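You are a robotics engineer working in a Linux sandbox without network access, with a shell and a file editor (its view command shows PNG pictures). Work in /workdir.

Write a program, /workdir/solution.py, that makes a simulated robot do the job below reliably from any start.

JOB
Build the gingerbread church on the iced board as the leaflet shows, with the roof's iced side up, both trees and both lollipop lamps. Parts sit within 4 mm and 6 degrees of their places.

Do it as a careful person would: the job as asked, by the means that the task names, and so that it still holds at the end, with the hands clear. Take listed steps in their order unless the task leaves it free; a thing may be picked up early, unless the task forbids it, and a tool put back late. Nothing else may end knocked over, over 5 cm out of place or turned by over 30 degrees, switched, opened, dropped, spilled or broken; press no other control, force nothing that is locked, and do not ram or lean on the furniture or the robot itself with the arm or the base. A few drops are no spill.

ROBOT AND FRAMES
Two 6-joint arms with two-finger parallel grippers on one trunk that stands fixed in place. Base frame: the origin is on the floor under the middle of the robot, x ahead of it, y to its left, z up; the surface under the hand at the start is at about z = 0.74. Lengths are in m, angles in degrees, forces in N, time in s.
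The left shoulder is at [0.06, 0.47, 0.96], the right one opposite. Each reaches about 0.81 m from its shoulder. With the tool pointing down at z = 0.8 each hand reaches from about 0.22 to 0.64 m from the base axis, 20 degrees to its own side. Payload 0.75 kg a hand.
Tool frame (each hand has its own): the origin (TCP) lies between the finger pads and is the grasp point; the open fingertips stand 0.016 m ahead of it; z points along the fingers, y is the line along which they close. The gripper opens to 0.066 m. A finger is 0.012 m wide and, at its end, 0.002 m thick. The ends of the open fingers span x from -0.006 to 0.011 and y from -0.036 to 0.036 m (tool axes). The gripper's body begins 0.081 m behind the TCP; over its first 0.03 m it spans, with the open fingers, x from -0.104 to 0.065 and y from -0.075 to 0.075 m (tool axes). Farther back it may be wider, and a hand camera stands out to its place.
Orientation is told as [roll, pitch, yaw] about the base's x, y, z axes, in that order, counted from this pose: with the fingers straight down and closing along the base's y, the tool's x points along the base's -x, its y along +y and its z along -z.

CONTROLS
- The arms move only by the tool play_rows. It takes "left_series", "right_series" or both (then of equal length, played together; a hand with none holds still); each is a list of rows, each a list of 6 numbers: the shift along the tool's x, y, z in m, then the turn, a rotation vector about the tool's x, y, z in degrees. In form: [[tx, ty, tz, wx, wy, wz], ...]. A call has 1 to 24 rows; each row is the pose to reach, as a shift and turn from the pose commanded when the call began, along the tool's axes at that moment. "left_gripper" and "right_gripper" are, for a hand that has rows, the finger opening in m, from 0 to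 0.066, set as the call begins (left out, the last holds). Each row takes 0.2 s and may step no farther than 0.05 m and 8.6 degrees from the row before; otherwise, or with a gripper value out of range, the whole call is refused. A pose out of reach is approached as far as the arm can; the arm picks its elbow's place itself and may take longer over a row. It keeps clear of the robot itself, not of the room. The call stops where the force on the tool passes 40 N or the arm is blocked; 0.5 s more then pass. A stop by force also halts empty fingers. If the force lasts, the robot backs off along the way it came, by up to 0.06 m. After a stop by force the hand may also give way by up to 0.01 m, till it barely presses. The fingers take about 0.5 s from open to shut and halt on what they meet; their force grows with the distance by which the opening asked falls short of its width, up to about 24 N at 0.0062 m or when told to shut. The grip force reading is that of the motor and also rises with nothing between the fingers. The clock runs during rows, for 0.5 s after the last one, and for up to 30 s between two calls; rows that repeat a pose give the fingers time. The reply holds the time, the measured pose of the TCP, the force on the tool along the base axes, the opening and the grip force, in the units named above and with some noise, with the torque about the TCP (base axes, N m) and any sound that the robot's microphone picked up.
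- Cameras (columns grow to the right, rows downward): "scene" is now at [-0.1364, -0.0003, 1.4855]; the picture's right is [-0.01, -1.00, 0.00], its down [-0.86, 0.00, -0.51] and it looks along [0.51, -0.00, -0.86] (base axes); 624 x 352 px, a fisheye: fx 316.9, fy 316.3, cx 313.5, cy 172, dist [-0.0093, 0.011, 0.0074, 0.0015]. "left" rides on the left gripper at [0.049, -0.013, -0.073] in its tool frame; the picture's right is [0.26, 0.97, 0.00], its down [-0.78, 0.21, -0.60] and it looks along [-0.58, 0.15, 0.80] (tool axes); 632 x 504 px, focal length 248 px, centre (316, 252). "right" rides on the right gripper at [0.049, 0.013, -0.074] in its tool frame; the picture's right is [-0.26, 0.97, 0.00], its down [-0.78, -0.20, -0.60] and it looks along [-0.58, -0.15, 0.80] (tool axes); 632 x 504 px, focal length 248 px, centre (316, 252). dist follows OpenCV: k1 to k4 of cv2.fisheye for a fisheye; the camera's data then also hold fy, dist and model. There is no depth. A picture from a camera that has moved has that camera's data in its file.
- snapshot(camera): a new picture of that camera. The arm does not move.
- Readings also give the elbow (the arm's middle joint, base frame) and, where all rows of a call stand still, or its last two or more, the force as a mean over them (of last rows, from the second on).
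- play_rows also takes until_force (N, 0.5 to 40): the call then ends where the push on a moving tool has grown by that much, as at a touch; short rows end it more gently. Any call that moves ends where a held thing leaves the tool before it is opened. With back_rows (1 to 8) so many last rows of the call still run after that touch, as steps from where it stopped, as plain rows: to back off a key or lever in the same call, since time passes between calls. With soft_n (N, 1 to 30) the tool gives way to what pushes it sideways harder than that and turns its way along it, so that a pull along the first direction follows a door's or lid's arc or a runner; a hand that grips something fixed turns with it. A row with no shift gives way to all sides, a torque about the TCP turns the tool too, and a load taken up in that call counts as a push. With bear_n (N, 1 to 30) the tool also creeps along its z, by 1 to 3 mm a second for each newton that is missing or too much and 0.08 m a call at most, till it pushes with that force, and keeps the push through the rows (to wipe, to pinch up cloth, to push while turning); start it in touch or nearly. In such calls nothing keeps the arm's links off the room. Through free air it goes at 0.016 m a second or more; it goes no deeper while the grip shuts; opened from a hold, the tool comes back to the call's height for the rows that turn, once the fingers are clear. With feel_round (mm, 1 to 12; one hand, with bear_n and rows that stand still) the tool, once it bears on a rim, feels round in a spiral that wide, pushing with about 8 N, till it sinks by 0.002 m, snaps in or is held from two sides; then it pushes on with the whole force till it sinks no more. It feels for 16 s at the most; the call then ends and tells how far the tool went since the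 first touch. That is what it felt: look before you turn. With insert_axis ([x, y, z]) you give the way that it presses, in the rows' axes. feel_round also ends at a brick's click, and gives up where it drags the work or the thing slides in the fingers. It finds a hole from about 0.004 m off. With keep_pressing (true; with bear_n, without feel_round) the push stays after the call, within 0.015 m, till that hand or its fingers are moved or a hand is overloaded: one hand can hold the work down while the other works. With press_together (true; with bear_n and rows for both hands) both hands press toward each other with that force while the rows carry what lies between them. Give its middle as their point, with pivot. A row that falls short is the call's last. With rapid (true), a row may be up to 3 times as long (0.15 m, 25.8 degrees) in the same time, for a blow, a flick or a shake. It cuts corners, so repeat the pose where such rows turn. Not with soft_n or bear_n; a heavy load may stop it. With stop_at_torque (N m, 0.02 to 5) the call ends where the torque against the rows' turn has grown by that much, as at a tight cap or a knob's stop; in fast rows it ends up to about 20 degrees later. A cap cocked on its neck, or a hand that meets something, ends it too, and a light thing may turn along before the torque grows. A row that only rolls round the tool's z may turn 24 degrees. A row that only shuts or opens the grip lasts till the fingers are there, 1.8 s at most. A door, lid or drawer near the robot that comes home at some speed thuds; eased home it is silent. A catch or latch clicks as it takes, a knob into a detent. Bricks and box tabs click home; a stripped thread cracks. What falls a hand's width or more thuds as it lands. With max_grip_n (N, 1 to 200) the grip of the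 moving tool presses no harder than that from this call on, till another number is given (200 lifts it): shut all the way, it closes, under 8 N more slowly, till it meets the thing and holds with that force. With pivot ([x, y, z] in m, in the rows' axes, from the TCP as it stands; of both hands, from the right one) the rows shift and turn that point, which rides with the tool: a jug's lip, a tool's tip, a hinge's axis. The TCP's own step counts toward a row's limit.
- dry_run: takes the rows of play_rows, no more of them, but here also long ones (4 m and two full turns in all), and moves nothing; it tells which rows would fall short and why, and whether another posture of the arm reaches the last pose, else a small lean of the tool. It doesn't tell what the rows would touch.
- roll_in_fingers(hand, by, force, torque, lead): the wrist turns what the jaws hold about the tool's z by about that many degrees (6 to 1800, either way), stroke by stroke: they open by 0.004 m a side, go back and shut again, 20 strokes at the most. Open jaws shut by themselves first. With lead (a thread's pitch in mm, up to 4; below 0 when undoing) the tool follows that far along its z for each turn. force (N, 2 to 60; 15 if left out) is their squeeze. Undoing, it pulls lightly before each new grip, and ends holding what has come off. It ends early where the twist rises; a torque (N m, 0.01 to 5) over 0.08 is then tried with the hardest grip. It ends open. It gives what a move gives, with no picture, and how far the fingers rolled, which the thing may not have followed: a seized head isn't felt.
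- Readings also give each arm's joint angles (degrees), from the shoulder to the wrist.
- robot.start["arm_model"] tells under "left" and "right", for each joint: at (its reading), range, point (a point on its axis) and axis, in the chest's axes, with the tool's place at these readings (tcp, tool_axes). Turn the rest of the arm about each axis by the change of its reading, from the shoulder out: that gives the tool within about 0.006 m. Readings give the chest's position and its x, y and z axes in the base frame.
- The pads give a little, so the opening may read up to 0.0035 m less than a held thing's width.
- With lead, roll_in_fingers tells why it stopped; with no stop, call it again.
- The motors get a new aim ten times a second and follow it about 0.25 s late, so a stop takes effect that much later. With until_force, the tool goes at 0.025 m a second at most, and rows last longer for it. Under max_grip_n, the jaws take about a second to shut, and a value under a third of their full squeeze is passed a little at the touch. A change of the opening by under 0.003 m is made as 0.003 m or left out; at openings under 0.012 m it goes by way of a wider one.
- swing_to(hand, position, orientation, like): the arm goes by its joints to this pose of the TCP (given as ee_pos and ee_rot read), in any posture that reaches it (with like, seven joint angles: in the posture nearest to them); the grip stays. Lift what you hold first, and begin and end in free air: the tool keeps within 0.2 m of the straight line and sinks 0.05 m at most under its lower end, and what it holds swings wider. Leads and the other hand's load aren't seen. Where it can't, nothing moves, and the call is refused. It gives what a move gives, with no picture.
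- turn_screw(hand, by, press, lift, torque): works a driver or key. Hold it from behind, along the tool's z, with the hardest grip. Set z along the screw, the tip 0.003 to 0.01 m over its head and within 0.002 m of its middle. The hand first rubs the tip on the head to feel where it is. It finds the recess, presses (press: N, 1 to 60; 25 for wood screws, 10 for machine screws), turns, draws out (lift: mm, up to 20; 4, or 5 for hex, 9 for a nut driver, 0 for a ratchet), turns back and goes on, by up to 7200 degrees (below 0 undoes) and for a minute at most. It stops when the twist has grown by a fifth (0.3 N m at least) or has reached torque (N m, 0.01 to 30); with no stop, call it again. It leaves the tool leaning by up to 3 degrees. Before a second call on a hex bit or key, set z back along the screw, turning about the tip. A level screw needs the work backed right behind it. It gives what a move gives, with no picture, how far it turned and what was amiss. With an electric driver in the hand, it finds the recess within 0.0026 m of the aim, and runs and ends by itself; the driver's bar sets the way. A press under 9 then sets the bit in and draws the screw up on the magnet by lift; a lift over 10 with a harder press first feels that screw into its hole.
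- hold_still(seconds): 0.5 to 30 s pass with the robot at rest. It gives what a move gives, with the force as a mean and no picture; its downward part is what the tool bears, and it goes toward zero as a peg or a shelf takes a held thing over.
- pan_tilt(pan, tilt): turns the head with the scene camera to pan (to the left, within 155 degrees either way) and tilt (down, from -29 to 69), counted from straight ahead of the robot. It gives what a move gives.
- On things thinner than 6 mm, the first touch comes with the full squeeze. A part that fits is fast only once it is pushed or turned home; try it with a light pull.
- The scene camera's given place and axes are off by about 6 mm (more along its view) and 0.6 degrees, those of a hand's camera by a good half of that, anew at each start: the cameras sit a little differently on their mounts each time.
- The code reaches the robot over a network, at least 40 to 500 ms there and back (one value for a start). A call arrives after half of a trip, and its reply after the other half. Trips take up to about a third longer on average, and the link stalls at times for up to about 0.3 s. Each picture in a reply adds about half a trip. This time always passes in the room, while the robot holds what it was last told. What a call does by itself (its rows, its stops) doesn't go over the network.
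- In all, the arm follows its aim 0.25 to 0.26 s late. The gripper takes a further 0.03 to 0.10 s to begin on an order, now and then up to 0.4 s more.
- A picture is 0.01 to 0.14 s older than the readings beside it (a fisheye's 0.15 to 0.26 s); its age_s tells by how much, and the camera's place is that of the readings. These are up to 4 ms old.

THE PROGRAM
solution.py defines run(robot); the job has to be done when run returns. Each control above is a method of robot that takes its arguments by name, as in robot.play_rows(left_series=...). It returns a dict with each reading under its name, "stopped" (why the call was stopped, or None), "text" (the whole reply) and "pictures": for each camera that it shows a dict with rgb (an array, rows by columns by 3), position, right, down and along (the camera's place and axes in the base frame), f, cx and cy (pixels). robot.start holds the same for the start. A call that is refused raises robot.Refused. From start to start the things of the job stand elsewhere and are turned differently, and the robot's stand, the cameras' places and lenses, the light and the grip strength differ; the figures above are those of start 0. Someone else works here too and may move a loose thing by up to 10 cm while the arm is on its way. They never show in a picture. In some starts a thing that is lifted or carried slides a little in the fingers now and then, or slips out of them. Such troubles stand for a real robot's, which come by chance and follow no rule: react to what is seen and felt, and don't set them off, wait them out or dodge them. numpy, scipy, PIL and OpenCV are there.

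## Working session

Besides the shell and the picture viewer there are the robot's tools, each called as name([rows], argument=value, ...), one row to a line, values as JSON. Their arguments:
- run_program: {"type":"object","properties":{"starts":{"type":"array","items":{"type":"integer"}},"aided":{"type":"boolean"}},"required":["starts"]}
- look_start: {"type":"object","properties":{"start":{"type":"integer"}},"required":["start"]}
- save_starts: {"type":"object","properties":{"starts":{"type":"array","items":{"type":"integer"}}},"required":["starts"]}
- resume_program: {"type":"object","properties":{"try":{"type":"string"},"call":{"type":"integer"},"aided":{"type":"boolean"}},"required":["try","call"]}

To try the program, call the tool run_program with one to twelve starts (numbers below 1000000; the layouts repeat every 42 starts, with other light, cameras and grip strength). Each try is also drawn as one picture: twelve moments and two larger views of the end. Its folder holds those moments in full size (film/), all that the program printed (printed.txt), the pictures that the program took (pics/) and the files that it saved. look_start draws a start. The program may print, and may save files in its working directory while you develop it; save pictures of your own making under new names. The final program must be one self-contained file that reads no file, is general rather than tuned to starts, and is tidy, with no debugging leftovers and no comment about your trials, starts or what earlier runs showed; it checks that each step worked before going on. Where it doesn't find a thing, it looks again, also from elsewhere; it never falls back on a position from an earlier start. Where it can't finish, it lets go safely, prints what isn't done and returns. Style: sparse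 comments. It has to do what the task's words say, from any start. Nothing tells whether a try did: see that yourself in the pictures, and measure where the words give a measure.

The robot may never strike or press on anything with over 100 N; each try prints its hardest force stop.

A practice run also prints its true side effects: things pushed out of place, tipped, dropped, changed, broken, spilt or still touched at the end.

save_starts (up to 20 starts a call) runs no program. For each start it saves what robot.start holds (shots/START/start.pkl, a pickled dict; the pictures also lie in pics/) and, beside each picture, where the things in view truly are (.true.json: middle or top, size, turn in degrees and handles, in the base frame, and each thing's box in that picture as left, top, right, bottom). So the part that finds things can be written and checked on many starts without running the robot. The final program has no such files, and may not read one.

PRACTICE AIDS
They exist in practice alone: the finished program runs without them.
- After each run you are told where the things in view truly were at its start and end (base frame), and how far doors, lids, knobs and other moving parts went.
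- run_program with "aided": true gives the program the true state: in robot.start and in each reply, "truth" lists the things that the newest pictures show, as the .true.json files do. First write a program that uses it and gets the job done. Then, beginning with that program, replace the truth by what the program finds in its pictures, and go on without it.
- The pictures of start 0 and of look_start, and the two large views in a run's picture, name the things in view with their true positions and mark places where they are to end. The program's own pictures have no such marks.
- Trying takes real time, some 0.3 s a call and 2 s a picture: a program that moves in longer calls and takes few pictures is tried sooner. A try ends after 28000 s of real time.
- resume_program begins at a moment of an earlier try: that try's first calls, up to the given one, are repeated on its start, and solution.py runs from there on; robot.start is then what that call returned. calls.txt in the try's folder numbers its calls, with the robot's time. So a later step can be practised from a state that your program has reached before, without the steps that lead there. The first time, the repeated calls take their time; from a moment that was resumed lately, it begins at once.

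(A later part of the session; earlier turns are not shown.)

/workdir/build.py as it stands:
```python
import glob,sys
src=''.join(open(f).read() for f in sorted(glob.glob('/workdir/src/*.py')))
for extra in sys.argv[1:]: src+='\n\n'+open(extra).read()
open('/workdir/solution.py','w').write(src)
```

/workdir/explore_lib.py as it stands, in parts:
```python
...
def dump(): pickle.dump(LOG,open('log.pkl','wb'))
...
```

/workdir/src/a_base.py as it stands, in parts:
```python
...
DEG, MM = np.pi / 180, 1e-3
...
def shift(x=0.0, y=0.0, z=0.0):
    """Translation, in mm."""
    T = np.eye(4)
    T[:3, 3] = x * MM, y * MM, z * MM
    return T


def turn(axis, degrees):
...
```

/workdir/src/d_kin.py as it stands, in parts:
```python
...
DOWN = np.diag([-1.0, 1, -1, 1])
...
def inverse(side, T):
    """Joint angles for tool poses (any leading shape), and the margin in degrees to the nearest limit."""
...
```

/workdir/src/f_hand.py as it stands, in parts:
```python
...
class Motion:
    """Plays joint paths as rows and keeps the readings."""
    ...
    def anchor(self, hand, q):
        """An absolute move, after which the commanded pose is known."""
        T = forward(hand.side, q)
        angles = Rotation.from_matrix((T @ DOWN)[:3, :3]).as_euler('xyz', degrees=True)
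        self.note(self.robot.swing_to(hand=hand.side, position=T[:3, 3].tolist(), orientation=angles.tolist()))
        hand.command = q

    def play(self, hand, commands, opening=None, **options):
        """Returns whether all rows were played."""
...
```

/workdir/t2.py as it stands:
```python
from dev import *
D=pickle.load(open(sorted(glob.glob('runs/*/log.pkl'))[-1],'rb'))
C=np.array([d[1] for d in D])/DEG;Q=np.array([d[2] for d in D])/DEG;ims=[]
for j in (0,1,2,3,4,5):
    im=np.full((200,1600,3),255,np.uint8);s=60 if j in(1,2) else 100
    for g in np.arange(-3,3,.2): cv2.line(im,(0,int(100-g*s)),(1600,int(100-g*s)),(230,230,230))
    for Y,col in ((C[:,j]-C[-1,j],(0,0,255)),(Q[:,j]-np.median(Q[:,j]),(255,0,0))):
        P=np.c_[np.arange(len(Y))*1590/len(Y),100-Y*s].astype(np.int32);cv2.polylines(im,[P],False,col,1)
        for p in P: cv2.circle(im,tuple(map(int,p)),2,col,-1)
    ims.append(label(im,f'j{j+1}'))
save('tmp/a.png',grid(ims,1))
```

View /workdir/tmp/a.png

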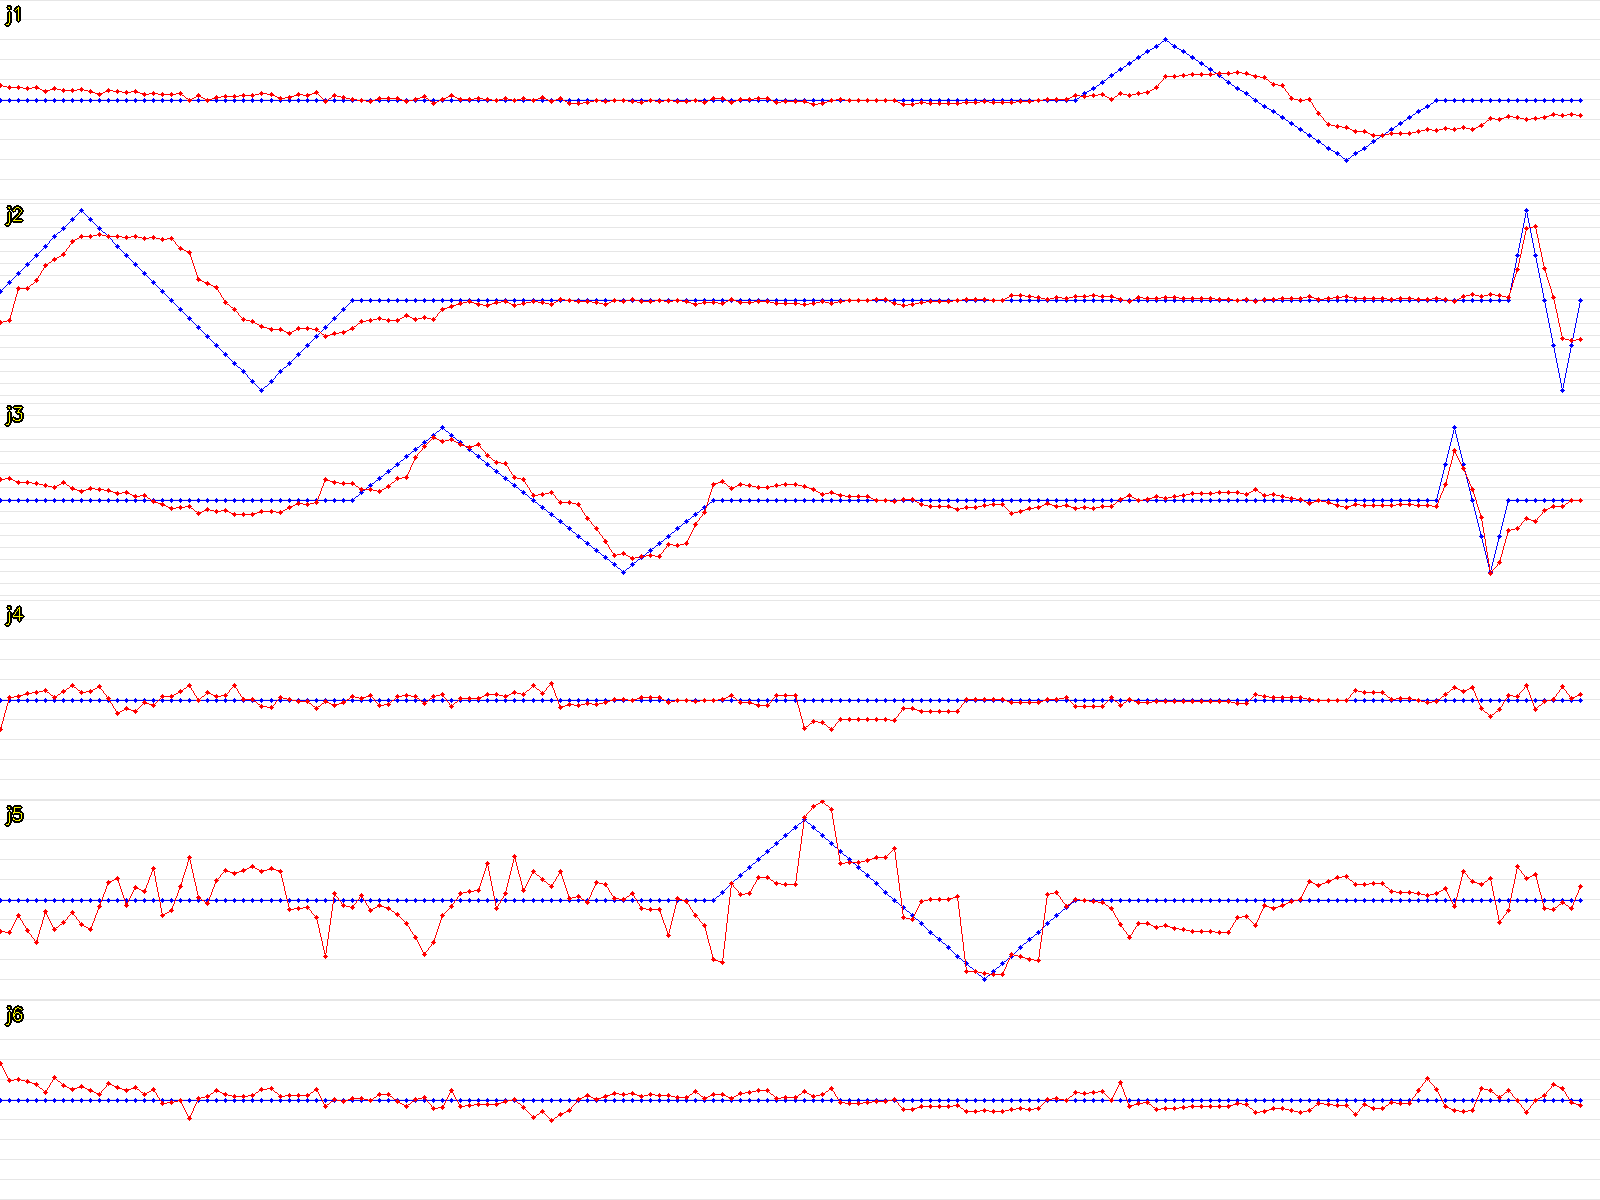

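```bash
cd /workdir && cat > exp.py <<'E'
import pickle
def run(robot):
    M=Motion(robot);L,R=M.hands
    M.anchor(R,inverse('right',shift(330,-300,1050)@DOWN)[0])
    q=inverse('left',shift(400,140,950)@turn('y',-15)@DOWN)[0]
    M.anchor(L,q);out=[]
    c0=q.copy();w=np.r_[0,0,0,0,0,DEG]
    for j,amp,step in ((4,0,1),(1,1.5,.15),(2,1.2,.12),(4,.8,.08),(0,.6,.06)):
        n=round(amp/step)
        for k in (list(range(1,n+1))+list(range(n-1,-n-1,-1))+list(range(-n+1,1))) or [0]*15:
            c=c0.copy();c[j]+=k*step*DEG;M.play(L,[c+1.5*w,c-1.5*w,c+1.5*w,c]);out.append((j,c,L.joints.q,M.reply['left_joint angles'],M.reply['left_ft_force'],M.reply['left_elbow']))
    pickle.dump(out,open('log.pkl','wb'))
E
python3 build.py exp.py
```

```text
(no output)
```

run_program(starts=[35], aided=true)

```text
start 35: the program ran to its end; ended at 244 s after 177 calls; force stops 0; side effects: none; picture: runs/018_start35/film.png
truly, at the start (base frame, m): iced cake board middle [0.409, 0.14, 0.751], turned -90.0 degrees; gingerbread gable middle [0.46, 0.53, 0.804], turned 0.0 degrees; nave wall middle [0.46, 0.396, 0.781], turned 0.0 degrees; roof panel middle [0.29, 0.53, 0.785], turned 0.0 degrees; tower wall middle [0.482, -0.058, 0.81], turned -1.0 degrees; tower wall middle [0.481, -0.192, 0.81], turned -1.0 degrees; cookie tree half middle [0.367, -0.057, 0.779], turned -1.0 degrees; cookie tree half middle [0.366, -0.191, 0.785], turned -1.0 degrees; lollipop middle [0.25, 0.33, 0.782], turned -90.0 degrees; gingerbread gable middle [0.46, 0.464, 0.804], turned 0.0 degrees; nave wall middle [0.46, 0.33, 0.781], turned 0.0 degrees; roof panel middle [0.29, 0.464, 0.785], turned 0.0 degrees; tower wall middle [0.481, -0.124, 0.81], turned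 -1.0 degrees; tower wall middle [0.48, -0.258, 0.81], turned -1.0 degrees; cookie tree half middle [0.366, -0.123, 0.779], turned -1.0 degrees; cookie tree half middle [0.365, -0.257, 0.785], turned -1.0 degrees
truly, at the end (base frame, m): iced cake board middle [0.409, 0.14, 0.751], turned -90.0 degrees; gingerbread gable middle [0.46, 0.53, 0.804], turned 0.0 degrees; nave wall middle [0.46, 0.396, 0.781], turned 0.0 degrees; roof panel middle [0.29, 0.53, 0.785], turned 0.0 degrees; tower wall middle [0.482, -0.058, 0.81], turned -1.0 degrees; tower wall middle [0.481, -0.192, 0.81], turned -1.0 degrees; cookie tree half middle [0.367, -0.057, 0.779], turned -1.0 degrees; cookie tree half middle [0.366, -0.191, 0.785], turned -1.0 degrees; lollipop middle [0.25, 0.33, 0.782], turned -90.0 degrees; gingerbread gable middle [0.46, 0.464, 0.804], turned 0.0 degrees; nave wall middle [0.46, 0.33, 0.781], turned 0.0 degrees; roof panel middle [0.29, 0.464, 0.785], turned 0.0 degrees; tower wall middle [0.481, -0.124, 0.81], turned -1.0 degrees; tower wall middle [0.48, -0.258, 0.81], turned -1.0 degrees; cookie tree half middle [0.366, -0.123, 0.779], turned -1.0 degrees; cookie tree half middle [0.365, -0.257, 0.785], turned -1.0 degrees
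```

```bash
cd /workdir && python3 t2.py
```

```text
(no output)
```

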